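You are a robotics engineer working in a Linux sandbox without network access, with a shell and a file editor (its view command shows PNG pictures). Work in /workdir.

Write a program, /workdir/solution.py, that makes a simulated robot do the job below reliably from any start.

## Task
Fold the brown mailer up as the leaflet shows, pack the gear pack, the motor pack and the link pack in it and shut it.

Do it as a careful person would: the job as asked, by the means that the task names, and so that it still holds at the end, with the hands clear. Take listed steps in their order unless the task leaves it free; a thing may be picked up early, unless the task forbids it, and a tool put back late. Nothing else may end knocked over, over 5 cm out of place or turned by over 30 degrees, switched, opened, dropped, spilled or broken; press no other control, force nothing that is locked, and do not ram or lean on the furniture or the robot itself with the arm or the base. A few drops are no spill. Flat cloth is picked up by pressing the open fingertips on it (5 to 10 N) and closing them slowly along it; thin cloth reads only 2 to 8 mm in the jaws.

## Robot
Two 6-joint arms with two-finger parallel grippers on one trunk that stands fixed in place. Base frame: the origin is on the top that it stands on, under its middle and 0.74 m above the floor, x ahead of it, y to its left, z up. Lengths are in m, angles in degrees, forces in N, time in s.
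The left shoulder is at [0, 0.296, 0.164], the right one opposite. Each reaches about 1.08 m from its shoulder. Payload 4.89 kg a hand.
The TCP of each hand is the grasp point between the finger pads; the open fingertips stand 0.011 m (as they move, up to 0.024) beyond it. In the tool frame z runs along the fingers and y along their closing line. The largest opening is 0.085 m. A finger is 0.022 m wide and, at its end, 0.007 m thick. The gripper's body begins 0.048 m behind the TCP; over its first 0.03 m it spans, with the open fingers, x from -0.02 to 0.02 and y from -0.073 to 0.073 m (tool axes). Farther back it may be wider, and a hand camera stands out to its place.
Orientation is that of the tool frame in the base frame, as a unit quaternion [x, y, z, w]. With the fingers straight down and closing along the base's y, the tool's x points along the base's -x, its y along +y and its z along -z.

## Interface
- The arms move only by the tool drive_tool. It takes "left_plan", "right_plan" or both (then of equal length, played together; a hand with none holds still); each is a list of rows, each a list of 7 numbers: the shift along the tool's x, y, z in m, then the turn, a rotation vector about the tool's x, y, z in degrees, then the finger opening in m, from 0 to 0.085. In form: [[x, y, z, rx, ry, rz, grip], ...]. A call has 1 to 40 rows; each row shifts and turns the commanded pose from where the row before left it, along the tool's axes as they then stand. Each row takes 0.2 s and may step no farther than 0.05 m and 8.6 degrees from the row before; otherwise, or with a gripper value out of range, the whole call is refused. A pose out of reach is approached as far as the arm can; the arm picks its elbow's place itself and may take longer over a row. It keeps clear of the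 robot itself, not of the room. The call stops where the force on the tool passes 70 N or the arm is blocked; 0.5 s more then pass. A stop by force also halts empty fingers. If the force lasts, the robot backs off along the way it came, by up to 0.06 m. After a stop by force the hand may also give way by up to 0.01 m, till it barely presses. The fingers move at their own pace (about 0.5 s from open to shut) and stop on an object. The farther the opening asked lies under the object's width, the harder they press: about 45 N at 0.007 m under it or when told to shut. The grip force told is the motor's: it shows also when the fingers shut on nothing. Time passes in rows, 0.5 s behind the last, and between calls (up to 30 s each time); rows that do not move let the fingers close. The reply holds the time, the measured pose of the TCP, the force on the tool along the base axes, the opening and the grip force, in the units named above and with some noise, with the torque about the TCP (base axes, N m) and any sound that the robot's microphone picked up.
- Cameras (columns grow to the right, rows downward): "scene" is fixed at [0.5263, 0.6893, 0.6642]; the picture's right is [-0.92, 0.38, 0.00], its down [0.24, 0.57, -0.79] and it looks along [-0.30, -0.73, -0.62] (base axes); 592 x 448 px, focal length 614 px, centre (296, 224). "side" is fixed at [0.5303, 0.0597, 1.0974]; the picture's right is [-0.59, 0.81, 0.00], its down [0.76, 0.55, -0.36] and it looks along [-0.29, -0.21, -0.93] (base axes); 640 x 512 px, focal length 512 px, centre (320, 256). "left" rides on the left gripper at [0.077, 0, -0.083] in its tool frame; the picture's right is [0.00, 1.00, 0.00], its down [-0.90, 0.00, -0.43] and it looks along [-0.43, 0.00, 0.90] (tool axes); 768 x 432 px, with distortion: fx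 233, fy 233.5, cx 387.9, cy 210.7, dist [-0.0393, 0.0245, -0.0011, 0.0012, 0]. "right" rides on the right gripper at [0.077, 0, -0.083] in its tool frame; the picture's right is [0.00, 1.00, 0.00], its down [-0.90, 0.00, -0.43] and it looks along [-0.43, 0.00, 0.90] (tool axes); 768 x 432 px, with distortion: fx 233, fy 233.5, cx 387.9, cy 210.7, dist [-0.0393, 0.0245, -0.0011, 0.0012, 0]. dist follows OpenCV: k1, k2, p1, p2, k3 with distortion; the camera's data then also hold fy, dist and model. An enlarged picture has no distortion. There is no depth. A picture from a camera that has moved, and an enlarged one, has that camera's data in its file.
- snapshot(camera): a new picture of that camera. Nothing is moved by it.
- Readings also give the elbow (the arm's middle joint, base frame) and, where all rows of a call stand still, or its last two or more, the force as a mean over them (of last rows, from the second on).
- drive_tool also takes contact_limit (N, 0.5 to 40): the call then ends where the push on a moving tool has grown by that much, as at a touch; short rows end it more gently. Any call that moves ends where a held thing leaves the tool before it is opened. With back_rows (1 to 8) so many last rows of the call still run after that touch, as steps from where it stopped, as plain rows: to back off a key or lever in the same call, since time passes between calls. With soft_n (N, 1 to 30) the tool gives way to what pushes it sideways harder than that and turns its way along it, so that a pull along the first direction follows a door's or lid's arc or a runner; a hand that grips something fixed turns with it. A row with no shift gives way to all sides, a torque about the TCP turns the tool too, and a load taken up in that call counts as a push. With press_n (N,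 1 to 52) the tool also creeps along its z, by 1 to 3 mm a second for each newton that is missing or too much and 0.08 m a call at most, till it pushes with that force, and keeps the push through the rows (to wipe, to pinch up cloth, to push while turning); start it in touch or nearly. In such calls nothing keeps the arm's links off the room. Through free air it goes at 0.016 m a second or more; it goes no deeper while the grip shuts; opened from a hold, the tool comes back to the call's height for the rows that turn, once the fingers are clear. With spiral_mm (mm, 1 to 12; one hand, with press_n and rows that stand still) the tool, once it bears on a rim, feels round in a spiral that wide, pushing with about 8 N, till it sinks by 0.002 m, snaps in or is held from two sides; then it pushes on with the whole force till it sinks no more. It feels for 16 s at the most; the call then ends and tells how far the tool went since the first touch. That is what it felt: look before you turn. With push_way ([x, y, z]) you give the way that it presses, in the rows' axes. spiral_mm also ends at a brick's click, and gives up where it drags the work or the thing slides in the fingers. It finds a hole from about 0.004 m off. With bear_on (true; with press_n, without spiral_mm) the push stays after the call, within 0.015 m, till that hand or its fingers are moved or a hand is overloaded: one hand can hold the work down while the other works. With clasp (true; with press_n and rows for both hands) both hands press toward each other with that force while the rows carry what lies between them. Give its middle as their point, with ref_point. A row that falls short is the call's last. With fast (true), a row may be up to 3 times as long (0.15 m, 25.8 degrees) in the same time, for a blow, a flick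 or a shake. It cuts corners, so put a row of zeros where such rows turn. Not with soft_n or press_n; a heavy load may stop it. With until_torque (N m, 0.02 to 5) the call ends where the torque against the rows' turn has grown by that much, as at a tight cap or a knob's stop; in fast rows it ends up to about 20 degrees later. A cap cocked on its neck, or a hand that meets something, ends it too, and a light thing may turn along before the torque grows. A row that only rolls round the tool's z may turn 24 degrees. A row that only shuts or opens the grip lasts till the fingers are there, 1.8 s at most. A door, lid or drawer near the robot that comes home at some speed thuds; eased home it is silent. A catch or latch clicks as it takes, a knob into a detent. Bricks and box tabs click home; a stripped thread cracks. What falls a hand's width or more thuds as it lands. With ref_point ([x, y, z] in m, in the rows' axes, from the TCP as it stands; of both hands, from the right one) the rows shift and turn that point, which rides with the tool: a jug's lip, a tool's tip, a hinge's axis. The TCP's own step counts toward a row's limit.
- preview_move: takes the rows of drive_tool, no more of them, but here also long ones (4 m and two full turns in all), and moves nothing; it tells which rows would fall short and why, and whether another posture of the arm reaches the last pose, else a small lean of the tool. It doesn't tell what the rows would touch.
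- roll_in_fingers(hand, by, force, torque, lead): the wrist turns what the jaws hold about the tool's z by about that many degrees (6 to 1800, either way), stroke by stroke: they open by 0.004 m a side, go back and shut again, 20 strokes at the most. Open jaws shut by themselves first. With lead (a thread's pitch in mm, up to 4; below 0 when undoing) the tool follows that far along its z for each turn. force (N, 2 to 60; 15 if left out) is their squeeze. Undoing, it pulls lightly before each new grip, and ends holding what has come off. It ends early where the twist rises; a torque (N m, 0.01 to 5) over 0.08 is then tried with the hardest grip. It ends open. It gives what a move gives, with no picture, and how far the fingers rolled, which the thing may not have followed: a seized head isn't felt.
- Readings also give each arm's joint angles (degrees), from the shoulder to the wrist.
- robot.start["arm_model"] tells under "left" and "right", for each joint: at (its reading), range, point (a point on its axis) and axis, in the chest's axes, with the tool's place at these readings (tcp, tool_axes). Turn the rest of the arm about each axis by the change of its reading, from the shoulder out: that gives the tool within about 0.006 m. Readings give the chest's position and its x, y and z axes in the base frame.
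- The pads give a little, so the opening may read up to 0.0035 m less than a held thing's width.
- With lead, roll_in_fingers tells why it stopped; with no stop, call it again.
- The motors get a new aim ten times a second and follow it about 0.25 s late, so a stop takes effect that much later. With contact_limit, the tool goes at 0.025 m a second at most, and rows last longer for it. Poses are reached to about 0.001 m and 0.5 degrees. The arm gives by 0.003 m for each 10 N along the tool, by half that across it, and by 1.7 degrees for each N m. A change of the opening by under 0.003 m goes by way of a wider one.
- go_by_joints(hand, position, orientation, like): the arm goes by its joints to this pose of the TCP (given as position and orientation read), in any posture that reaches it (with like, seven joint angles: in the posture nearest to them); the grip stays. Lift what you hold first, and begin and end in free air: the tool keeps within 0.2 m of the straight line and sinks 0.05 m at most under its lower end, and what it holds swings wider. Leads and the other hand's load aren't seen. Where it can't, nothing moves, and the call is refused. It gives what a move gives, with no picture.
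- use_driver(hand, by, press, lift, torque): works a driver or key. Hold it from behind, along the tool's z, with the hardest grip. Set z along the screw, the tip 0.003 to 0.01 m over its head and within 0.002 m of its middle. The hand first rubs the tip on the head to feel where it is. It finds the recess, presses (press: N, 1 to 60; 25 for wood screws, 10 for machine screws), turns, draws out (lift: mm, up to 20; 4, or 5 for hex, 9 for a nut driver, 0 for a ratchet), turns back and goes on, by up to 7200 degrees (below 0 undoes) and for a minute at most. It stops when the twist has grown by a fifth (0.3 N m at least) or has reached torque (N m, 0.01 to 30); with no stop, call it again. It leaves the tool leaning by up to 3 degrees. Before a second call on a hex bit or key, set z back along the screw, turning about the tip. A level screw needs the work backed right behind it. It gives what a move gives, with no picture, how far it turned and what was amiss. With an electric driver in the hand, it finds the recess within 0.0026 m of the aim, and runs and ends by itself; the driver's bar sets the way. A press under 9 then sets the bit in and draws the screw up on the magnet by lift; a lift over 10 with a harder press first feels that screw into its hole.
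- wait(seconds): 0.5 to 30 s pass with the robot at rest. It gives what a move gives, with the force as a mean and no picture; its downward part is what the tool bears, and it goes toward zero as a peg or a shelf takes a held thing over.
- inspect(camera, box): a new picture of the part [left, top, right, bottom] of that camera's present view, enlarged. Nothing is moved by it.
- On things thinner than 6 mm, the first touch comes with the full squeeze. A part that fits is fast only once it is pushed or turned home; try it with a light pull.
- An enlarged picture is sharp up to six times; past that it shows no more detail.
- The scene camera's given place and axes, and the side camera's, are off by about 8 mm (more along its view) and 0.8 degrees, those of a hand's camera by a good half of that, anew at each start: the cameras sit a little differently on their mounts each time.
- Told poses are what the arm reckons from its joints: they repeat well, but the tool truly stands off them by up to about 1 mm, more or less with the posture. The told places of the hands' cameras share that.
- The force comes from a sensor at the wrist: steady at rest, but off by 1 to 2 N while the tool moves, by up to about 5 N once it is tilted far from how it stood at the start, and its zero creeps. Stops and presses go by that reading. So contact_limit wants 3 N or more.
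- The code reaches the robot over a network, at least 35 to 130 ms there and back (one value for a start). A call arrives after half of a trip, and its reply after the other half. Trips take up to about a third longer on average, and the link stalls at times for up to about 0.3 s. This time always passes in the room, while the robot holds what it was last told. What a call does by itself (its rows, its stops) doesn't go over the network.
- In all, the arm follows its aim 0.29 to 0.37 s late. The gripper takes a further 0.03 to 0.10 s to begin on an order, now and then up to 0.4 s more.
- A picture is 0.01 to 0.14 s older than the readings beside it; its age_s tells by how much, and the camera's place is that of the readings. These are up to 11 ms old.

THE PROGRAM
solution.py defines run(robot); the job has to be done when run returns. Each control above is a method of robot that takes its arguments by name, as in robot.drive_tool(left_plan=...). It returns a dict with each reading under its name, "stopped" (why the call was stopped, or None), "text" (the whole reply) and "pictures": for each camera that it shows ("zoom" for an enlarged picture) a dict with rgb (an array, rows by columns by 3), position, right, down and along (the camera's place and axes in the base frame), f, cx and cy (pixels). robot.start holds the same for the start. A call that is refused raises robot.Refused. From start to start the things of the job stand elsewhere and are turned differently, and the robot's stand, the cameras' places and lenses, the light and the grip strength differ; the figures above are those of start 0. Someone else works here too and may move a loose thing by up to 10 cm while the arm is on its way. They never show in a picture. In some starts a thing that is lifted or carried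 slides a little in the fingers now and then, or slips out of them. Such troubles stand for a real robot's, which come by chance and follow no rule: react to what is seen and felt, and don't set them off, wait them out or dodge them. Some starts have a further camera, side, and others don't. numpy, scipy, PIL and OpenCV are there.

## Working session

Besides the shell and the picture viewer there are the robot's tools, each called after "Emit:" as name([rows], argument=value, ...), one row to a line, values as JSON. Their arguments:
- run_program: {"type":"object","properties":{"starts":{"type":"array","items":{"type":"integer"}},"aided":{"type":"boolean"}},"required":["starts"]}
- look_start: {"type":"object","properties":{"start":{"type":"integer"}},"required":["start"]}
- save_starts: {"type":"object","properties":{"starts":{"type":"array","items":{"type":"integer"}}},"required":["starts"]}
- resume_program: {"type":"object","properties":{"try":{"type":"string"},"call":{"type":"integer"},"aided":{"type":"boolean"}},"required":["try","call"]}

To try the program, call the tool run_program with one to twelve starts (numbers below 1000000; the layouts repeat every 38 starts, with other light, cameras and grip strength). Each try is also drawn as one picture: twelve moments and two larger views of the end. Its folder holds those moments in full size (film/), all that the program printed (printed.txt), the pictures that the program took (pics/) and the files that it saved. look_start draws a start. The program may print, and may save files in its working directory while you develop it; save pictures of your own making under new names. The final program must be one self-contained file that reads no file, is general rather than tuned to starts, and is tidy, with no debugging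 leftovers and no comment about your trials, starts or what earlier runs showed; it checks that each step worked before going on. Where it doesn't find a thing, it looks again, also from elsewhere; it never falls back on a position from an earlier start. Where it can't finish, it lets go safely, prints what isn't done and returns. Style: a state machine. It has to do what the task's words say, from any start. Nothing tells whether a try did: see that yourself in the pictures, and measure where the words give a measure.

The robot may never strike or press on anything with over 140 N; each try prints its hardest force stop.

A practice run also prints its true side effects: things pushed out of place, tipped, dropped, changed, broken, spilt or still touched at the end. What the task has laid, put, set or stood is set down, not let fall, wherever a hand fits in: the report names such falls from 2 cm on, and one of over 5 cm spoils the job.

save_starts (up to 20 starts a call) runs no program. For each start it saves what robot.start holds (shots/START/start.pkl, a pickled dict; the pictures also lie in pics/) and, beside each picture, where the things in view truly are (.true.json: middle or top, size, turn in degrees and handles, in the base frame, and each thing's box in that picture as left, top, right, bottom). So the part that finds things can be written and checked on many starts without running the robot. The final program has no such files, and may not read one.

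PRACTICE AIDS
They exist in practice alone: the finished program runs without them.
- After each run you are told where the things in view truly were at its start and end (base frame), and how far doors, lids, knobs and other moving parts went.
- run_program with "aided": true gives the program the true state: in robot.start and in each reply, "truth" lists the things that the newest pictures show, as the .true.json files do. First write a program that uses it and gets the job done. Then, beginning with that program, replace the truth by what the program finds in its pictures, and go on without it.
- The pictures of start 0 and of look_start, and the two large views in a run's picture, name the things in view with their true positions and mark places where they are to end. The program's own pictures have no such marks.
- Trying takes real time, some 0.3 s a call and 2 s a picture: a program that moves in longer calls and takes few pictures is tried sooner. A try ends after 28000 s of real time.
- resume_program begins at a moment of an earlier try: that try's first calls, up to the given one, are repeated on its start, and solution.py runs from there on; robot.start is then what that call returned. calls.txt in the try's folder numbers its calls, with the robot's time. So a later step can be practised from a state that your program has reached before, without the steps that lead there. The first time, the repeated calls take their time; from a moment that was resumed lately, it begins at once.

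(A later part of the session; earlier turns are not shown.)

View /tmp/a.png

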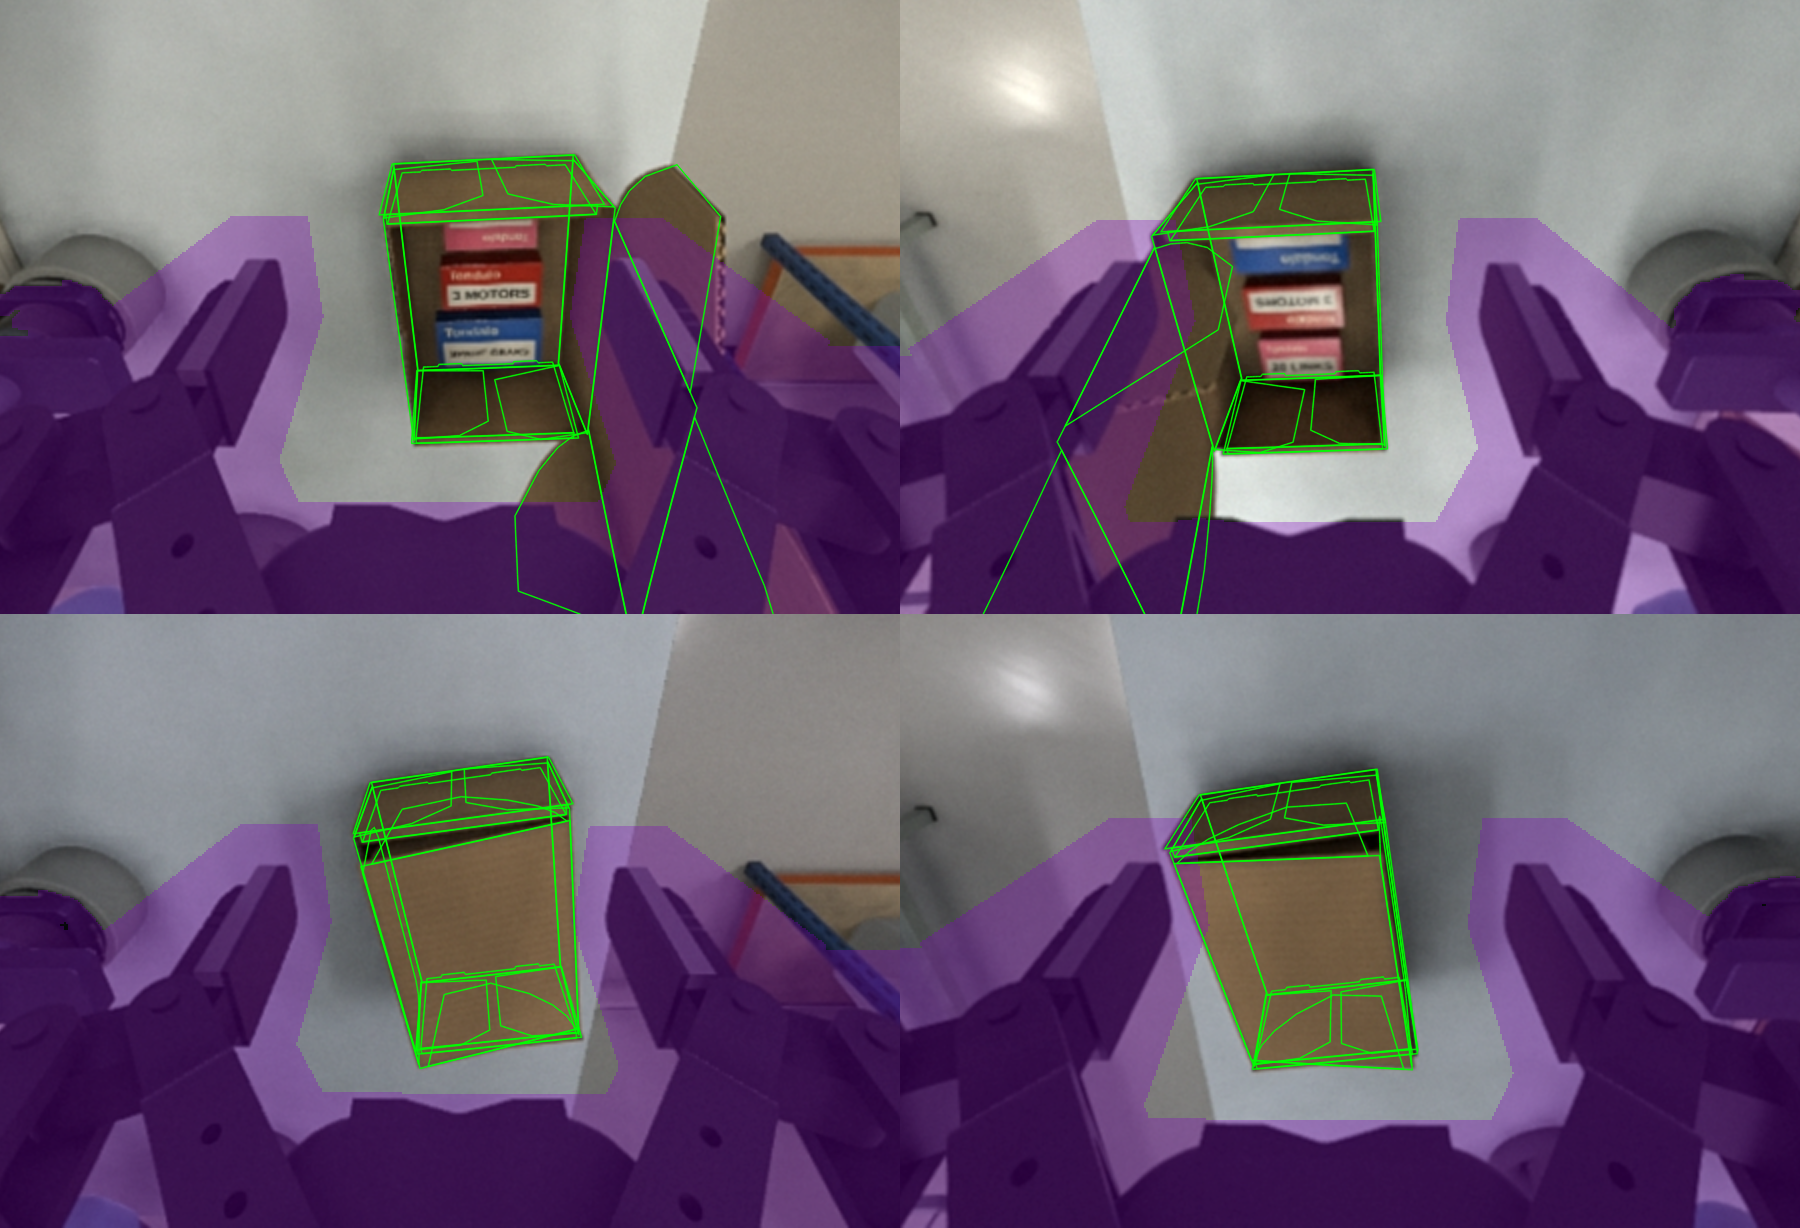

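```bash
cd /workdir && dev/g 027_start22 248 281 | grep -vE "approach|pick|look_from|SEE" | cut -c1-175; grep -E " shut|let_go" runs/023_start34/printed.txt | tail -5 | sed 's/  */ /g' | cut -c1-150; grep -n "pad" dev/sim.py | cut -c1-420 | head -3
```

```text
250 471s stow L(-59.7,4.3,106.8) F(-0,-1,1) w48 | link (336,68,112,180,17)
251 472s set_down L(-60.3,4.4,37.6) F(-0,-1,1) w48 | link (336,68,43,180,17)
252 475s set_down L(-59.5,4.9,12.0) F(-1,-1,2) w48 TOUCH | link (336,68,18,-180,17)
253 476s set_down L(-57.9,4.9,13.7) F(-0,-0,2) w57 | brown(331,11,2,-90,0) gear (335,-47,11,180,0) link (336,70,11,-180,0)
254 478s stow L(-58.0,3.8,123.8) F(-0,-0,0) w57 |
== MOTOR 257
265 503s stow L(-3.4,2.4,98.8) F(0,-1,2) w44 | motor(332,14,106,179,1)
266 505s set_down L(-3.1,2.6,30.5) F(-1,-0,1) w44 | motor(333,14,37,179,1)
267 507s set_down L(-3.0,2.4,13.6) F(0,-1,3) w44 TOUCH | motor(333,14,20,179,0)
268 508s set_down L(-3.0,2.4,14.6) F(-0,-1,1) w50 | gear (335,-50,11,180,0) motor(333,14,12,180,0) link (336,75,11,180,0)
269 510s stow L(-3.8,2.4,124.9) F(-0,-2,1) w50 |
== RIGHT_WING 273
274 518s raise_lid R(189.7,168.8,149.3) F(1,-5,2) w70 |
275 519s raise_lid R(128.5,134.9,122.7) F(1,-5,2) w70 |
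276 520s pinch R(126.7,134.3,122.5) F(-1,-6,3) w3 | brown(332,10,2,-90,0) gear (336,-51,11,180,0) motor(334,13,12,180,0) link (337,74,11,180,0) L=-47
277 525s raise_lid R(126.5,41.5,147.0) F(2,-3,5) w3 | brown(334,9,2,-90,0) gear (338,-51,11,179,0) motor(336,12,12,180,0) link (339,73,11,180,0) BW=86 L=27
278 528s raise_lid R(184.7,67.4,191.9) F(1,-4,1) w40 | brown(331,8,2,-88,0) gear (337,-53,11,-179,0) motor(332,11,12,-179,0) link (334,72,11,-178,0) RLW=1
48 427s shut R(-11.6,-47.5,75.8) F(0,-1,1) w44 | brown(314,-13,2,-89,0) L=92 TF=87
49 428s shut R(-11.7,-47.5,73.1) F(1,-0,1) w44 | L=94 TF=85
50 434s shut R(-11.7,-47.5,73.1) F(1,0,2) w44 | 
51 435s let_go R(-12.0,-47.2,127.9) F(1,0,-1) w44 | 
53 437s let_go L(-12.6,106.8,144.0) F(-0,0,2) w0 | 
50:<geom name="{h} pad{k}" class="h" {ct} type="box" pos="0 -.0039 .0258" size=".011 .0036 .01875" friction="{muf}" priority="1"/>
```

```bash
cd /workdir && wc -l dev/parts/* && cat dev/parts/a_head* dev/parts/b_rig*
```

```text
  142 dev/parts/a_head.py
  261 dev/parts/b_rig.py
   71 dev/parts/c_model.py
  313 dev/parts/c_sight.py
  313 dev/parts/d_fold.py
  108 dev/parts/e_lid.py
  159 dev/parts/f_packs.py
  212 dev/parts/g_job.py
    2 dev/parts/z_run.py
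 1581 total
"""Fold a roll-end mailer, put three packs in it and shut it.

The job is a state machine (class Job). One hand holds the card down while the other
bends each crease so far past square that it springs back to where it belongs.

Lengths are in mm and angles in degrees, except in the calls to the robot. The mailer's
frame has its origin under the middle of its floor, x along the hinge of the lid, y toward
the lid and z up. A `side` is the sign of x in that frame and an `end` the sign of y.
"""
import re
from collections import defaultdict, namedtuple
from contextlib import suppress
from enum import Enum
from functools import partial
from itertools import chain, product

import cv2
import numpy as np
from scipy.ndimage import map_coordinates
from scipy.spatial.transform import Rotation

HANDS = ('left', 'right')
FLANK = {'left': 1, 'right': -1}
SIGNS = (1, -1)
X, Y, Z = np.eye(3)

Pose = namedtuple('Pose', 'p R grip')


class Trouble(Exception):
    """A step did not go as it should."""


# ---------------------------------------------------------------- geometry

def sin(angle):
    return np.sin(np.radians(angle))


def cos(angle):
    return np.cos(np.radians(angle))


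def bearing(x, y):
    return np.degrees(np.arctan2(y, x))


def wrap(angle, period=360):
    return (angle + period / 2) % period - period / 2


def vec(*parts):
    return np.array(parts, float)


def unit(v):
    return np.asarray(v, float) / np.linalg.norm(v)


def rot(axis, angle):
    return Rotation.from_rotvec(unit(axis) * angle, degrees=True).as_matrix()


def turn_between(R0, R1):
    """The rotation vector from R0 to R1, in the axes of R0."""
    return Rotation.from_matrix(R0.T @ R1).as_rotvec(degrees=True)


def blend(a, b, share):
    part = Rotation.from_rotvec(turn_between(a.R, b.R) * share, degrees=True).as_matrix()
    return Pose(a.p + (b.p - a.p) * share, a.R @ part, a.grip + (b.grip - a.grip) * share)


def shifted(pose, by):
    return pose._replace(p=pose.p + by)


def other(hand):
    return HANDS[hand == 'left']


def finger_reach(grip):
    """How far the fingertips stand beyond the TCP at this opening."""
    return np.interp(grip, (0, 15, 30, 50, 70, 85), (23.9, 24.2, 23.4, 20.6, 16.0, 10.7))


def regrip(pose, grip):
    """The pose with another opening and the fingertips as far out as before."""
    return Pose(pose.p + pose.R[:, 2] * (finger_reach(pose.grip) - finger_reach(grip)), pose.R, grip)


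class Frame:
    """A place and heading on the table, in which poses of the fingertips are given."""

    def __init__(self, x, y, yaw):
        self.origin, self.yaw, self.R = vec(x, y, 0), yaw, rot(Z, yaw)

    def to_base(self, points):
        return np.asarray(points, float) @ self.R.T + self.origin

    def to_local(self, points):
        return (points - self.origin) @ self.R

    def pose(self, tip, camera, grip=0, lean=(0, 0), edge=None, jaw=None):
        """The pose that puts the fingertips at `tip`.

        The wrist leans from upright toward `lean` by that vector's length, and the hand's
        camera stands out toward `camera`. The point meant is the middle between the tips,
        or their rim toward `edge`, or the inside of the one finger that lies toward `jaw`.
        """
        tilt = np.hypot(*lean)
        along = -(rot((-lean[1], lean[0], 0), tilt) @ Z if tilt else Z)
        across = unit(np.cross(along, camera))
        R = self.R @ np.column_stack([np.cross(across, along), across, along])
        return Pose(self.to_base(tip) - R @ self._on_tip(R, grip, edge, jaw), R, grip)

    def tip(self, pose, edge=None, jaw=None):
        """Where the fingertips of a pose are, in this frame."""
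        return self.to_local(pose.p + pose.R @ self._on_tip(pose.R, pose.grip, edge, jaw))

    def swung(self, pose, pivot, angle, axis=X):
        """The pose turned about a line in this frame."""
        R, pivot = rot(self.R @ axis, angle), self.to_base(pivot)
        return Pose(pivot + R @ (pose.p - pivot), R @ pose.R, pose.grip)

    def _on_tip(self, R, grip, edge, jaw):
        point = Z * finger_reach(grip)
        if edge is not None:
            point += np.clip(4 * R.T @ self.R @ unit(edge), -1, 1) * (11, 7, 0)
        if jaw is not None:
            point[1] = np.sign(R[:, 1] @ self.R @ jaw) * grip / 2
        return point


ROOM = Frame(0, 0, 0)


def rest_pose(hand):
    """Where a hand waits, out of the other's way."""
    return ROOM.pose((540, FLANK[hand] * 450, 320), -X, 85)


# ---------------------------------------------------------------- arms

def segment_gap(a, b):
    """The clearance between two capsules, each given as (end, end, radius)."""
    u, v, w = a[1] - a[0], b[1] - b[0], a[0] - b[0]
    uu, uv, vv, uw, vw = u @ u, u @ v, v @ v, u @ w, v @ w
    s = min(max((uv * vw - vv * uw) / (uu * vv - uv * uv + 1e-6), 0), 1)
    t = min(max((uv * s + vw) / vv, 0), 1)
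    s = min(max((uv * t - uw) / uu, 0), 1)
    return np.linalg.norm(w + s * u - t * v) - a[2] - b[2]


class Arm:
    """The kinematics of one arm, from the model that the robot gives."""

    JOINTS = [0, 1, 3, 4, 5, 6]
    WRIST = 240
    ROOM = 27
    # Behind the robot are a wall and what leans on it: the elbow keeps off the one, the rest ahead of a slope.
    ELBOW_ROOM = 195
    BACK = unit((1, 0, 0.78))
    MAST = ((vec(0, 0, 0), vec(0, 0, 800), 25), (vec(-50, 0, 85), vec(50, 0, 85), 30),
            (vec(0, 0, 0), vec(0, 0, 20), 50))

    def __init__(self, model, chest):
        self.at = np.array(model['at'])[self.JOINTS]
        self.limits = np.array(model['range'])[self.JOINTS]
        self.points = (np.array(model['point'])[self.JOINTS] + chest) * 1000
        self.axes = np.array([unit(model['axis'][j]) for j in self.JOINTS])
        self.tcp = (np.array(model['tcp']) + chest) * 1000
        self.tool = Rotation.from_matrix(np.array(model['tool_axes']).T).as_matrix()

    def forward(self, joints):
        """The tool's place and axes, and a point on and the axis of each joint."""
        R, t, points, axes = np.eye(3), np.zeros(3), [], []
        turns = Rotation.from_rotvec(self.axes * (joints - self.at)[:, None], degrees=True)
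        for point, axis, turn in zip(self.points, self.axes, turns.as_matrix()):
            points.append(R @ point + t)
            axes.append(R @ axis)
            t, R = t + R @ (point - turn @ point), R @ turn
        return R @ self.tcp + t, R @ self.tool, np.array(points), np.array(axes)

    def inverse(self, pose, joints=None):
        """The joints for a pose, with the elbow up and the wrist over the hand; or None."""
        wrist = pose.p - self.WRIST * pose.R[:, 2]
        if joints is None:
            swing = bearing(*(wrist - self.points[0])[:2]) - bearing(*(self.tcp - self.points[0])[:2])
            heading = wrap(self.at[0] + swing * self.axes[0, 2] - 10)
            joints = vec(heading, 0, 120, 120, 90, heading)
            twist = self.forward(joints)[1].T @ pose.R
            roll = bearing(twist[0, 0] + twist[1, 1], twist[1, 0] - twist[0, 1])
            joints[5] += roll * np.sign(self.axes[5] @ self.tool[:, 2])
        for _ in range(30):
            p, R, points, axes = self.forward(joints)
            p = p - self.WRIST * R[:, 2]
            miss = np.r_[(wrist - p) / 1000, Rotation.from_matrix(pose.R @ R.T).as_rotvec()]
            if np.abs(miss).max() < 3e-4:
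                return np.r_[joints[:5], wrap(joints[5])]
            J = np.vstack([np.cross(axes, p - points).T / 1000, axes.T])
            step = np.degrees(J.T @ np.linalg.solve(J @ J.T + 1e-5 * np.eye(6), miss))
            joints = joints + step * min(1, 20 / np.abs(step).max())
        return None

    def links(self, joints):
        """Capsules round the foot, shoulder, upper arm, elbow, forearm, wrist, camera and fingers."""
        p, R, at, _ = self.forward(joints)
        out, along = unit(at[1] - at[0]), R[:, 2]
        elbow = at[2] + out * ((at[1] - at[2]) @ out)
        wrist = at[5] + along * ((at[4] - at[5]) @ along)
        return [(at[0] * (1, 1, 0), at[0], 74), (at[0], at[1] + 15 * out, 60), (at[1], elbow, 50),
                (elbow + 15 * out, at[2], 60), (at[2], at[3], 42),
                (at[3] - 25 * unit(at[4] - at[3]), at[4], 42),
                (at[4] - 25 * unit(wrist - at[4]), wrist, 42),
                (wrist - 25 * along, p - 110 * along, 42),
                (p + R @ (80, 0, -96), p + R @ (40, 0, -120), 20),
                *[(p + R @ (0, finger * 55, -50), p + R @ (0, finger * 45, 5), 17) for finger in SIGNS]]

    def room(self, joints):
        """How far a posture is from trouble: the least clearance, in mm or degrees."""
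        if joints is None:
            return -100.0
        links = self.links(joints)
        gaps = [segment_gap(a, b) for a, b in product(links[4:], self.MAST)]
        gaps += [segment_gap(a, b) for a, b in product(links[5:], links[:3])]
        gaps += [segment_gap(a, links[4]) for a in links[7:]]
        gaps += [min(a[2], b[2]) - radius for a, b, radius in links[4:7]]
        gaps += [min(a @ self.BACK, b @ self.BACK) + 60 - radius for a, b, radius in links[4:]]
        gaps += [min(links[3][0][0], links[3][1][0]) + self.ELBOW_ROOM + self.ROOM]
        return min(*gaps, 20 + 2 * np.min(np.c_[joints - self.limits[:, 0], self.limits[:, 1] - joints]))

    def crossing(self, a, b, joints):
        """Poses between two others: on a straight line, or round the arm's foot where that is in the way."""
        first, last = self.inverse(a, joints), self.inverse(b)
        if first is None or last is None:
            raise Trouble('a pose is out of reach')
        count = int(max(np.linalg.norm(b.p - a.p) / 70, np.abs(last - first).max() / 15,
                        np.linalg.norm(turn_between(a.R, b.R)) / 15)) + 1
        shares = np.arange(1, count) / count
        postures = [first + (last - first) * share for share in shares]
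        enough = min(self.ROOM + 8, self.room(first) - 1, self.room(last) - 1)

        def bent(share, joints, bulge):
            (p, R, _, _), line = self.forward(joints), a.p + (b.p - a.p) * share
            if bulge is None:
                return Pose(line, R, 0)
            p += bulge * sin(180 * share) ** 0.6 * unit((p - self.points[0]) * (1, 1, 0))
            return Pose(vec(*p[:2], max(p[2], line[2])), R, 0)

        tried = []
        for bulge in (None, 0, 40, 90):
            way = [bent(share, joints, bulge) for share, joints in zip(shares, postures)]
            room = min(map(self.room, map(self.inverse, way, postures)), default=enough)
            if room >= enough:
                return way
            tried.append((room, way))
        return max(tried, key=lambda entry: entry[0])[1]


class Rig:
    """Both arms: turns lists of poses into rows and keeps the newest readings."""

    ROW_TIME = 0.2

    def __init__(self, robot):
        self.robot, self.reading = robot, robot.start
        chest = np.array(robot.start['chest position'])
        self.arms = {hand: Arm(robot.start['arm_model'][hand], chest) for hand in HANDS}
        self.aim = {hand: self.pose(hand) for hand in HANDS}
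        self.loaded = set()
        self.clicks = 0

    def pose(self, hand):
        return Pose(np.array(self.reading[hand + '_position']) * 1000,
                    Rotation.from_quat(self.reading[hand + '_orientation']).as_matrix(),
                    float(np.clip(self.reading[hand + '_width'] * 1000, 0, 85)))

    def force(self, hand):
        return np.array(self.reading[hand + '_ft_force'])

    def joints(self, hand):
        return np.array(self.reading[hand + '_joint angles'])[Arm.JOINTS]

    def room(self, hand, *poses):
        arm = self.arms[hand]
        return min(arm.room(arm.inverse(pose)) for pose in poses)

    def move(self, hand, *poses, **options):
        """Take one hand through the poses; see `drive`."""
        return self.drive({hand: poses}, **options)

    def drive(self, ways, speed=100, turn=40, flow=False, rest=0, **options):
        """Take the hands through their poses; True where a contact limit ended the move.

        With `flow` the poses are samples of one curve, else each is a corner.
        """
        steps = {hand: self._steps(self.aim[hand], poses, speed, turn, flow, options.get('fast'))
                 for hand, poses in ways.items()}
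        count = max(map(len, steps.values())) + rest
        steps = {hand: way + way[-1:] * (count - len(way)) for hand, way in steps.items()}
        done = restarts = 0
        while done < count:
            stop = self._send({hand: way[done:done + 40] for hand, way in steps.items()}, options)
            if not stop:
                done += 40
            elif 'as much as was asked' in stop:
                return True
            elif 'left the tool' in stop and not self.loaded & set(ways) and restarts < 4:
                row = re.search(r'row (\d+)', stop)
                ahead = done + (int(row.group(1)) - 1 if row else 0)
                joins = {hand: self._steps(self.aim[hand], [way[ahead]], speed, turn, False, False)
                         for hand, way in steps.items()}
                longest = max(map(len, joins.values()))
                steps = {hand: way + way[-1:] * (longest - len(way)) + steps[hand][ahead + 1:]
                         for hand, way in joins.items()}
                done, count, restarts = 0, count - ahead - 1 + longest, restarts + 1
            else:
                raise Trouble(stop)
        for hand in filter(self._astray, ways):
            goal = self.aim[hand]
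            self.take_stock(hand)
            if self._send({hand: self._steps(self.aim[hand], [goal], 60, 30, False, False)[:40]}, {}) \
                    or self._astray(hand):
                self.take_stock(hand)
                raise Trouble(f'the {hand} hand fell short of its aim')
        return False

    def _astray(self, hand):
        """Whether a hand is farther from its aim than the load on it explains."""
        pose, aim, load = self.pose(hand), self.aim[hand], np.linalg.norm(self.force(hand))
        return (np.linalg.norm(pose.p - aim.p) > 2.8 + 0.6 * load
                or np.linalg.norm(turn_between(pose.R, aim.R)) > 1.5 + 0.15 * load)

    def take_stock(self, hand):
        """Reckon the next move from where the hand is, not from where it was sent."""
        self.aim[hand] = self.pose(hand)._replace(grip=self.aim[hand].grip)

    def travel(self, goals, over):
        """Go through free air: up to the height `over`, across, and down to the goals."""
        ways = {}
        for hand, goal in goals.items():
            a, b = (shifted(pose, max(over - pose.p[2], 0) * Z) for pose in (self.aim[hand], goal))
            way = self.arms[hand].crossing(a, b, self.joints(hand))
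            ways[hand] = [a, *[pose._replace(grip=goal.grip) for pose in way], b, goal]
        if self.loaded & set(goals):
            self.drive(ways, speed=180)
        else:
            self.drive(ways, speed=360, turn=110, fast=True)

    def press(self, hand, force, way=-Z):
        """Push with this force and keep pushing while the other hand works."""
        self.move(hand, self.aim[hand], rest=4, press_n=force, bear_on=True,
                  push_way=[float(part) for part in self.aim[hand].R.T @ way])

    def _steps(self, start, poses, speed, turn, flow, pause):
        """One pose for each row of a move."""
        corners = [start, *poses]
        rows = [max(np.linalg.norm(b.p - a.p) / speed, np.linalg.norm(turn_between(a.R, b.R)) / turn,
                    abs(b.grip - a.grip) / 500, 1e-6) / self.ROW_TIME for a, b in zip(corners, corners[1:])]
        steps = []
        if flow:
            marks = np.r_[0, np.cumsum(rows)]
            for mark in np.linspace(0, marks[-1], int(np.ceil(marks[-1])) + 1)[1:]:
                k = min(np.searchsorted(marks, mark) - 1, len(rows) - 1)
                steps.append(blend(corners[k], corners[k + 1], (mark - marks[k]) / rows[k]))
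        else:
            heading = np.zeros(3)
            for a, b, length in zip(corners, corners[1:], rows):
                if length < 1e-3:
                    continue
                count, way = int(np.ceil(length)), b.p - a.p
                if pause and heading @ way < 0.8 * np.linalg.norm(heading) * np.linalg.norm(way):
                    steps.append(a)
                steps += [blend(a, b, k / count) for k in range(1, count + 1)]
                heading = way
        grip, final = start.grip, poses[-1].grip
        for k, step in enumerate(steps):
            # The gripper opens wider on its way whenever it is told a change of under 3 mm.
            wanted = final if abs(step.grip - final) < 3.2 else step.grip
            grip = wanted if abs(wanted - grip) >= 3.2 else grip
            steps[k] = step._replace(grip=grip)
        return steps or [start]

    def _send(self, steps, options):
        plans, aims = {}, dict(self.aim)
        for hand, way in steps.items():
            plans[hand + '_plan'] = [
                [float(x) for x in (*a.R.T @ (b.p - a.p) / 1000, *turn_between(a.R, b.R), b.grip / 1000)]
                for a, b in zip([self.aim[hand], *way], way)]
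            aims[hand] = way[-1]
        try:
            self.reading = self.robot.drive_tool(**plans, **options)
        except self.robot.Refused as refusal:
            raise Trouble(f'a move was refused: {refusal}') from refusal
        self.aim = aims
        self.clicks += 'click' in self.reading['text']
        if self.reading['stopped'] or 'press_n' in options:
            for hand in steps:
                self.take_stock(hand)
        return self.reading['stopped']
```

```bash
cd /workdir && cat dev/parts/d_fold* dev/parts/e_lid*
```

```text
# ---------------------------------------------------------------- folding

class Folder:
    """The strokes that fold the mailer."""

    SETTING_ROWS = 22

    # For each angle of an ear: the hand's lean outward and backward, the bearing of its camera, and
    # its tip's height and distance from the crease. A push high up would tip the ear's wall.
    EAR_STROKES = {
        1: ((10, 52, 10, -90, 17, 50), (50, 44, 6, -90, 16, 48), (90, 40, 3, -90, 15, 43),
            (125, 36, -3, -90, 14, 45), (152, 28, -16, -80, 12, 50)),
        -1: ((-45, -11, -11, -115, 22, 50), (0, -3, -15, -90, 17, 50), (45, 10, -11, -45, 16, 50),
             (90, 15, 0, 0, 16, 50), (125, 13, 11, 24, 14, 50), (152, 8, 20, 36, 11, 50))}

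    def __init__(self, rig, eyes):
        self.rig, self.eyes = rig, eyes

    @property
    def box(self):
        return self.eyes.box

    def hand(self, side):
        """The hand that is nearer to this side of the mailer."""
        return HANDS[int(side * self.box.R[1, 0] < 0)]

    def hold_down(self, hand, pose, force=30, over=150):
        self.rig.travel({hand: shifted(pose, 30 * Z)}, over)
        self.rig.move(hand, shifted(pose, 2 * Z))
        self.rig.press(hand, force)
        if self.rig.force(hand)[2] < force / 2 or abs(self.rig.pose(hand).p[2] - pose.p[2]) > 6:
            raise Trouble('the holding hand does not bear on the card')

    def let_go(self, hand, height=150):
        self.rig.take_stock(hand)
        aim = self.rig.aim[hand]
        self.rig.move(hand, shifted(aim, max(height - aim.p[2], 10) * Z), speed=200)

    def rub_up(self, hand, rim, inward, camera, radius):
        """Find the rim of a flat panel with the side of a fingertip, rub it up and let it go.

        The panel is left with enough of a crease for the fingertip to get under it.
        """
        rig, box = self.rig, self.box

        def at(point):
            return box.pose(point, camera, edge=inward)

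        rig.move(hand, at(rim - 7 * inward + 5 * Z))
        rig.move(hand, at(rim - 7 * inward - 2 * Z), speed=8, contact_limit=4)
        level = box.tip(rig.pose(hand))[2] * Z
        for _ in range(3):
            rig.move(hand, at(rim + 5 * inward + level), speed=8, contact_limit=7)
            touch = box.tip(rig.pose(hand), edge=inward)
            rig.move(hand, at(touch + 2 * inward), speed=10)
            if (box.tip(rig.pose(hand), edge=inward) - touch) @ inward < 0.9 and self.push(hand, inward) > 2.5:
                break
            level = level + 0.2 * Z
        else:
            raise Trouble('the fingertip met no rim')
        arc = [touch + (np.interp(a, (0, 6, 30), (2, 3, 3.4)) + radius * (1 - cos(a))) * inward + radius * sin(a) * Z
               for a in np.linspace(0, 52, 14)]
        rig.move(hand, *map(at, arc), speed=50, flow=True, rest=5)
        held = self.push(hand, inward) > 2.5
        rig.move(hand, at(arc[-1] - 45 * inward), at(rim - 20 * inward + 25 * Z))
        return held, touch

    def pry(self, hand, rim, inward, camera):
        """Where the rim slipped off early: slide one finger under it and bend the panel farther."""
        def at(ahead, height):
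            return self.box.pose(rim + ahead * inward + height * Z, camera, 45, -42 * inward[:2], jaw=-inward)

        self.rig.travel({hand: at(-18, 30)}, 70)
        self.rig.move(hand, at(-12, 6))
        if self.rig.move(hand, at(12, 6), speed=20, contact_limit=9):
            self.rig.move(hand, at(-18, 30))
            raise Trouble('the finger did not get under the rim')
        self.rig.move(hand, at(21, 20), at(28, 35), at(37, 45), speed=60, flow=True, rest=6)
        self.rig.move(hand, at(-25, 45))

    def push(self, hand, way):
        """How hard a hand pushes along a direction of the mailer's frame."""
        return -self.rig.force(hand) @ self.box.R @ way

    def scoop(self, hinge, inward, camera, radius):
        """Poses that bring a leaning fingertip under a raised rim and on to the panel's face."""
        def at(angle, tilt, depth, back=0):
            rim = hinge - (radius * cos(angle) + 1.5 * sin(angle) + back) * inward + radius * sin(angle) * Z
            return self.box.pose(rim + depth * (sin(tilt) * inward - cos(tilt) * Z), camera, 0,
                                 -tilt * inward[:2], edge=inward)

        return [at(20, 24, 14, 18), at(20, 24, 14), at(35, 35, 17), at(50, 40, 19)]

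    def wall_point(self, end, x, angle, radius=58):
        """A point on the outside of the front or back wall when that is folded so far."""
        return vec(x, end * (HALF_WIDTH + radius * cos(angle) + 1.5 * sin(angle)),
                   1.5 + radius * sin(angle) - 1.5 * cos(angle))

    def crease_wall(self, hand, at):
        """Push a wall nearly flat on the floor, give the crease time to set and let it come back."""
        self.rig.move(hand, *map(at, np.linspace(70, 169, 16)), speed=60, flow=True, rest=self.SETTING_ROWS)
        self.rig.move(hand, *map(at, np.linspace(169, 72, 12)), speed=80, flow=True)

    def back_hold(self, side, x):
        """The hold on the flat blank astride the back wall's crease, while the other hand works at `x`."""
        return self.box.pose((x + side * 105, 66, 3), side * X, 85, (side * 6, 0), edge=side * X)

    def front_place(self):
        """The side whose hand raises the front wall, and where along the wall, so that both arms have room."""
        def room(place):
            side, x = place
            hold = self.back_hold(-side, x)
            work = [self.box.pose((x, y, z), Y) for y, z in ((-146, 0), (-10, 15), (-10, 130))]
            return min(45, self.rig.room(self.hand(-side), hold, shifted(hold, 135 * Z)),
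                       self.rig.room(self.hand(side), *work))

        return max(((side, side * x) for x in (45, 75, 27) for side in SIGNS), key=room)

    def raise_front(self):
        side, x = self.front_place()
        rig, box, hand = self.rig, self.box, self.hand(side)
        self.hold_down(other(hand), self.back_hold(-side, x), 40)
        hinge = vec(x, -HALF_WIDTH, 0)
        scoop, rim = self.scoop(hinge, Y, Y, DEPTH), hinge - DEPTH * Y
        rig.travel({hand: box.pose(rim + (0, -25, 40), Y)}, 120)
        raised = self.eyes.angles['wall', -1] > 18
        if self.eyes.angles['wall', -1] < 6:
            raised, rim = self.rub_up(hand, rim, Y, Y, DEPTH)
        if not raised:
            self.pry(hand, rim, Y, side * X)
            rig.travel({hand: scoop[0]}, 70)
        rig.move(hand, *scoop, speed=60)
        self.crease_wall(hand, lambda angle: box.pose(self.wall_point(-1, x, angle, 55), Y, 0,
                                                      (0, np.interp(angle, (70, 150), (-38, -4))), edge=Y))
        self.let_go(hand)
        self.let_go(other(hand))

    def pinch(self, hand, what):
        self.rig.move(hand, regrip(self.rig.aim[hand], 0), rest=2)
        if not 0.8 < self.rig.pose(hand).grip < 6:
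            raise Trouble(f'the fingers did not close on {what}')

    def route(self):
        """The frames by which the mailer gets to where it is folded: lid outward, over the table's edge."""
        goal, pivot = Frame(min(325, self.eyes.edge - 72), 0, -90), vec(0, 57, 0)
        start, end, turn = self.box.to_base(pivot), goal.to_base(pivot), (goal.yaw - self.box.yaw + 60) % 360 - 60
        course = [(start + (end - start) * share, self.box.yaw) for share in np.linspace(0, 1, 8)]
        course += [(end, self.box.yaw + turn * share) for share in np.linspace(0, 1, 31)[1:]]
        return [Frame(*(centre - rot(Z, yaw) @ pivot)[:2], yaw) for centre, yaw in course]

    def slide(self):
        """Take the mailer by its front wall and slide it along its route. The right hand keeps hold."""
        def at(box, grip=0):
            return box.pose((78 - 28 * (self.eyes.angles['ear', 1, -1] > 30), -HALF_WIDTH, 48), X, grip, (8, 0))

        route = self.route()
        self.rig.travel({'left': rest_pose('left')}, 200)
        self.rig.travel({'right': shifted(at(self.box, 36), 45 * Z)}, 130)
        self.rig.move('right', at(self.box, 36))
        self.pinch('right', 'the front wall')
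        self.rig.move('right', *map(at, route), speed=120, flow=True)
        self.eyes.box = route[-1]

    def release(self, hand, grip=30, height=150):
        self.rig.take_stock(hand)
        self.rig.move(hand, self.rig.aim[hand]._replace(grip=grip))
        self.let_go(hand, height)

    def hold_front(self, side):
        """Hold the floor down just behind the front wall, clear of the back wall's sweep."""
        self.hold_down(self.hand(side), self.box.pose((side * 48, -39, 3), -Y, 60), 35)

    def raise_back(self, side):
        rig, box, hand = self.rig, self.box, self.hand(side)

        def under(y, z, tilt=60, x=35, swing=0):
            return box.pose((side * x, y, z), (side * cos(swing), -sin(swing), 0), 0,
                            tilt * vec(side * sin(swing), cos(swing)), edge=-Y)

        def at(angle):
            return under(*self.wall_point(1, 0, angle)[1:], np.interp(angle, (70, 150), (78, 42)))

        rig.travel({hand: under(305, 40, 66, 118, 55)}, 130)
        rig.move(hand, under(305, -80, 66, 118, 55), under(280, -80, 66, 62, 55), speed=200)
        rig.move(hand, under(268, 0, 72, 60, 55), under(250, 60, 82, 58, 50), under(222, 102, 88, 52, 35),
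                 under(200, 88, 88, 45, 15), under(160, 60, 86, 38, 5), under(122, 42, 80), at(70), flow=True)
        self.crease_wall(hand, at)
        rig.move(hand, under(200, 55, 78, 60), under(230, 60, 78, 250), speed=200)
        rig.move(hand, box.pose((side * 280, 150, 90), side * X, 0, (0, 35)),
                 box.pose((side * 250, 0, 110), vec(side, -1, 0)), speed=300, turn=100, fast=True, flow=True)

    def hold_floor(self, side):
        """Hold the floor down between the walls, out of the way of work on the other side."""
        self.hold_down(self.hand(side), self.box.pose((side * 66, 0, 3), side * X, 30, (side * 5, 0), edge=side * X))

    def ear_pose(self, side, end, angle):
        angles, *columns = np.transpose(self.EAR_STROKES[end])
        out, back, camera, height, radius = (np.interp(angle, angles, column) for column in columns)
        ear = vec(side * cos(angle), -end * sin(angle), 0)
        pose = self.box.pose(vec(side * 105, end * HALF_WIDTH, height) + radius * ear,
                             (side * cos(camera), sin(camera), 0), 0, (side * out, back))
        face = self.box.R @ (side * sin(angle), end * cos(angle), 0)
        return shifted(pose, face * (1.5 + np.abs(face @ pose.R) @ (11, 7, 0)))

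    def fold_ear(self, side, end, goal=152):
        rig, box, hand = self.rig, self.box, self.hand(side)
        start = -30 if end > 0 else -62
        stroke = [self.ear_pose(side, end, angle) for angle in np.linspace(start, goal, 24)]
        if end > 0:
            entry = [shifted(stroke[0], box.R @ (side * x, 38, z)) for x, z in ((50, 10), (0, 0))]
        else:
            entry = [shifted(stroke[0], z * Z) for z in (55, 0)]
        rig.travel({hand: entry[0]}, 110)
        rig.move(hand, entry[1], speed=150)
        rig.move(hand, *stroke, speed=70, flow=True, rest=self.SETTING_ROWS)
        rig.move(hand, *stroke[:10:-1], shifted(stroke[11], box.R @ (side * 15, -15 * (end > 0), 70)), flow=True)

    @staticmethod
    def strip_point(side, outer, fold, reach):
        """A point on the inner wall, `reach` from its crease, at these angles of the strip."""
        run = [(DEPTH, outer), (6.7, outer + fold / 4), (reach, outer + fold), (1.5, outer + fold - 90)]
        return vec(side * (HALF_LENGTH + sum(length * cos(a) for length, a in run)), 0,
                   1.5 + sum(length * sin(a) for length, a in run))

    def crease_inner(self, side):
        """Bend the inner wall up a little. The outer is pinned, or the strip would buckle."""
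        rig, box, hand, inward = self.rig, self.box, self.hand(side), -side * X
        edge = vec(side * 259, 10, 0)
        rig.travel({hand: box.pose(edge - 15 * inward + 40 * Z, -inward)}, 110)
        self.hold_down(other(hand), box.pose((side * 150, 0, 3), inward, 60, (-side * 11, 0), edge=inward), 35, 110)
        held, rim = self.rub_up(hand, edge, inward, -inward, 73)
        if not held:
            self.pry(hand, rim, inward, -Y)
            rig.travel({hand: box.pose(edge - 25 * inward + 25 * Z, -inward)}, 70)

    def raise_side(self, side):
        """Bring the outer wall upright by a push low on the inner one, and let it come half way back."""
        rig, box, hand, inward = self.rig, self.box, self.hand(side), -side * X

        def at(outer, fold, reach, tilt):
            return box.pose(self.strip_point(side, outer, fold, reach), -inward, 0, (side * tilt, 0), edge=inward)

        rig.move(hand, *self.scoop(vec(side * 186, 0, 0), inward, -inward, 73), at(0, 72, 50, 40), at(0, 74, 37, 38),
                 speed=60)
        rig.move(hand, *[at(a, 72, 37, 38 - a / 3.5) for a in np.linspace(8, 86, 9)], speed=70, flow=True, rest=10)
        rig.move(hand, at(75, 62, 37, 14), at(58, 46, 37, 18), at(40, 28, 37, 22), at(30, 20, 37, 24), flow=True)

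    def roll_side(self, side):
        """One finger wipes the inner wall over while the other backs the outer; then they close."""
        rig, box, hand, inward = self.rig, self.box, self.hand(side), -side * X

        def pushing(outer, fold, reach, tilt, grip):
            point = self.strip_point(side, outer, fold, reach) + 7 * vec(side * cos(tilt), 0, -sin(tilt))
            point += (0, 22, 7 * sin(max(outer + fold + tilt - 180, 0)))
            return box.pose(point, -Y, grip, (side * tilt, 0), jaw=inward)

        def backing(outer, radius, tilt, grip):
            point = (side * (HALF_LENGTH + radius * cos(outer) + 2 * sin(outer)), 22, radius * sin(outer) - 2 * cos(outer))
            return box.pose(point, -Y, grip, (side * tilt, 0), jaw=-inward)

        rig.travel({hand: box.pose((side * 215, 22, 66), side * X, 0, (side * 24, 0))}, 170)
        rig.move(hand, pushing(32, 22, 42, 36, 52), turn=110, fast=True)
        rig.clicks = 0
        rig.move(hand, pushing(45, 34, 41, 40, 52), pushing(58, 52, 41, 42, 52), pushing(68, 72, 41, 42, 52),
                 backing(74, 52, 40, 52), backing(82, 52, 32, 52), backing(90, 52, 24, 52), speed=70, flow=True)
        rig.move(hand, backing(90, 44, 14, 48), backing(90, 33, 0, 40), backing(90, 24, 0, 34), backing(90, 16, 0, 28),
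                 speed=40)
        rig.move(hand, *[backing(90, 16, 0, grip) for grip in (23, 18, 13)], box.pose((side * 105, 22, 16), -Y, 3), rest=2)
        if rig.pose(hand).grip > 18:
            raise Trouble('the inner wall does not come down')
        rig.move(hand, box.pose((side * 104, 22, 16), -Y, 14), rest=1)
        rig.move(hand, box.pose((side * 104, 22, 35), -Y, 14, (0, -18)),
                 box.pose((side * 104, 22, 38), -Y, 14, (0, -35)), flow=True)

    def seat_side(self, side):
        """Keep the rolled wall between the fingers and press its tabs home with the edge of the palm."""
        rig, hand = self.rig, self.hand(side)
        rig.move(hand, rig.aim[hand]._replace(grip=3), rest=2)
        rig.take_stock(hand)
        astride = shifted(rig.aim[hand], self.box.R @ (0.8 * side, 0, 0))
        for grip in (9, 8, 9.5, 7):
            rig.move(hand, astride._replace(grip=grip), shifted(astride, -9 * Z)._replace(grip=grip), speed=30)
            for force, squeeze in ((25, 0), (50, 0), (50, 1.5), (50, 5)):
                rig.aim[hand] = rig.aim[hand]._replace(grip=grip - squeeze)
                rig.press(hand, force)
                if rig.clicks and force > 25:
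                    return
            rig.move(hand, astride._replace(grip=13), astride, speed=30)
        raise Trouble('the tabs did not click home')

    def hold_ears(self, side):
        """Press on the two ears of a side and draw them together: that sets front and back upright."""
        rig, hand = self.rig, self.hand(side)

        def at(y, height, grip):
            return self.box.pose((side * 107, y, height), side * X, grip)

        rig.travel({hand: at(5, 100, 85)}, 150)
        rig.move(hand, at(5, 80, 85))
        rig.move(hand, *[at(5 - 0.7 * k, 71 - 0.7 * k, 85 - 4 * k) for k in range(7)], speed=15)
        rig.press(hand, 32)

    def hold_ridge(self, side):
        self.hold_down(self.hand(side), self.box.pose((side * 105, 0, 76), side * X, 60), 32)

    def leave_side(self, side):
        hand = self.hand(side)
        self.rig.take_stock(hand)
        aim = self.rig.aim[hand]
        self.rig.move(hand, shifted(aim, 6 * Z)._replace(grip=15), shifted(aim, 12 * Z)._replace(grip=26), speed=20)
        self.let_go(hand, 170)


# ---------------------------------------------------------------- the lid

class Closer(Folder):
    """The strokes that shut the mailer. Here the lid's angle is 0 upright and 90 level."""

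    @property
    def hinge(self):
        wall = self.eyes.angles['wall', 1]
        return vec(0, HALF_WIDTH + DEPTH * cos(wall), CARD / 2 + DEPTH * sin(wall))

    @property
    def lid(self):
        return self.eyes.angles['wall', 1] + self.eyes.angles['lid'] - 90

    def raise_lid(self, side):
        """Take the lid by a wing and stand it upright."""
        rig, box, hand = self.rig, self.box, self.hand(side)

        def at(angle, grip, back=0):
            pose = box.pose(self.hinge + (side * 128, 0, 78), Z, grip, (side * 55, 0))
            return box.swung(shifted(pose, -back * pose.R[:, 2]), self.hinge, angle)

        rig.travel({hand: at(self.lid, 70, 75)}, 190)
        rig.move(hand, at(self.lid, 70))
        self.pinch(hand, 'the wing')
        rig.move(hand, *[at(angle, 0) for angle in np.linspace(self.lid, 22, 9)], flow=True, rest=10)
        rig.move(hand, at(10, 0), at(0, 0), at(0, 40), at(0, 40, 70))

    def on_tuck(self, side, lean, lid, tuck, reach, grip):
        """The pose with the fingers astride the tuck flap, their tips `reach` from its crease."""
        crease = self.hinge + LID_LENGTH * Z
        pose = self.box.pose(crease + (side * 15, 0, reach), side * X, grip, (side * lean, 0))
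        return self.box.swung(self.box.swung(pose, crease, tuck), self.hinge, lid)

    def hold_lid(self, side, lean=0, reach=10):
        """Reach down over the tuck flap, pinch it and hold the lid upright by it."""
        rig, hand, at = self.rig, self.hand(side), partial(self.on_tuck, side, lean)
        rig.travel({hand: at(self.lid, 0, 92, 85)}, 320)
        rig.move(hand, at(self.lid, 0, 42, 85))
        rig.move(hand, at(self.lid, 0, 38, 14), at(self.lid, 0, reach, 14), at(0, 0, reach, 14), speed=60)
        self.pinch(hand, 'the tuck flap')

    def fold_wing(self, side):
        rig, box, hand = self.rig, self.box, self.hand(side)

        def at(angle, radius=50):
            point = self.hinge + (side * (97 + radius * cos(angle)), -radius * sin(angle), 82)
            pose = box.pose(point, -Y, 0, (side * 42, np.interp(angle, (0, 160), (18, -22))))
            face = box.R @ (side * sin(angle), cos(angle), 0)
            return shifted(pose, face * (1.5 + np.abs(face @ pose.R) @ (11, 7, 0)))

        rig.travel({hand: at(-25, 100)}, 190)
        rig.move(hand, at(-25))
        rig.move(hand, *map(at, np.linspace(-20, 162, 20)), speed=70, flow=True, rest=self.SETTING_ROWS)
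        rig.move(hand, *map(at, np.linspace(155, 70, 8)), at(55, 100), flow=True)

    def back_stop(self, side):
        """Set a fingertip behind the back wall, so that the mailer cannot dodge the other hand."""
        rig, hand = self.rig, self.hand(side)

        def at(x, y, z):
            return self.box.pose((side * x, y, z), side * X, 0, (0, 75), edge=-Y)

        rig.move(hand, self.box.pose((side * 230, 120, 150), vec(side, -1, 0), 0, (side * 20, 35)), at(170, 110, 70),
                 speed=250, turn=90, fast=True, flow=True)
        rig.move(hand, at(0, 95, 60), speed=200)
        rig.move(hand, at(0, self.hinge[1] + 2, 60), speed=30)

    def leave_back(self, side):
        """Bring a hand that lies nearly level out from behind the mailer."""
        rig, box, hand = self.rig, self.box, self.hand(side)
        rig.take_stock(hand)
        x, y, z = box.tip(rig.aim[hand])
        clear = shifted(rig.aim[hand], box.R @ (0, max(40, 130 - y + 70 * (self.lid < -20)), 0))
        rig.move(hand, clear, shifted(clear, box.R @ (side * 250 - x, 0, 0)), speed=200)
        rig.move(hand, box.pose((side * 280, 150, 110), side * X, 0, (0, 35)), speed=300, turn=100, fast=True)

    def fold_tuck(self, side):
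        """Turn the tuck flap down. It keeps enough spring to hold the lid shut."""
        rig, hand, at = self.rig, self.hand(side), partial(self.on_tuck, side, 20)
        self.hold_lid(side, 20, 36)
        rig.move(hand, *[at(-0.36 * tuck, tuck, 36, 0) for tuck in np.linspace(8, 116, 12)], flow=True, rest=8)
        rig.move(hand, *[at(72 - tuck, tuck, 36, 0) for tuck in np.linspace(108, 64, 7)], flow=True)
        rig.move(hand, at(8, 64, 36, 30), at(8, 64, 85, 30))

    def shut(self, side):
        """One finger pushes the lid down while the other steers the tuck flap in behind the front wall."""
        rig, box, hand = self.rig, self.box, self.hand(side)

        def on_lid(lid, reach=92):
            return self.hinge + rot(X, lid) @ (0, 1.5, reach)

        def pushing(lid, tilt, grip, reach=92):
            return box.pose(on_lid(lid, reach), side * X, grip, (0, tilt), jaw=Y)

        def astride(lid, tuck, reach):
            span = self.hinge + rot(X, lid) @ (LID_LENGTH * Z + rot(X, tuck) @ (0, 1.5, reach)) - on_lid(lid)
            return pushing(lid, bearing(-span[1], span[2]), np.linalg.norm(span))

        rig.travel({hand: pushing(-22, 42, 74)}, 290)
        rig.move(hand, pushing(-5, 42, 74), astride(16, 64, 42), astride(26, 76, 42), astride(35, 90, 40),
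                 astride(42, 105, 38), astride(50, 116, 34), astride(60, 119, 30), astride(68, 114, 26),
                 astride(74, 104, 20), speed=35, flow=True)
        rig.move(hand, *[pushing(lid, 0, 44, 98) for lid in (78, 82, 86, 90.5)], speed=30, flow=True,
                 rest=self.SETTING_ROWS)
        self.let_go(hand)
```

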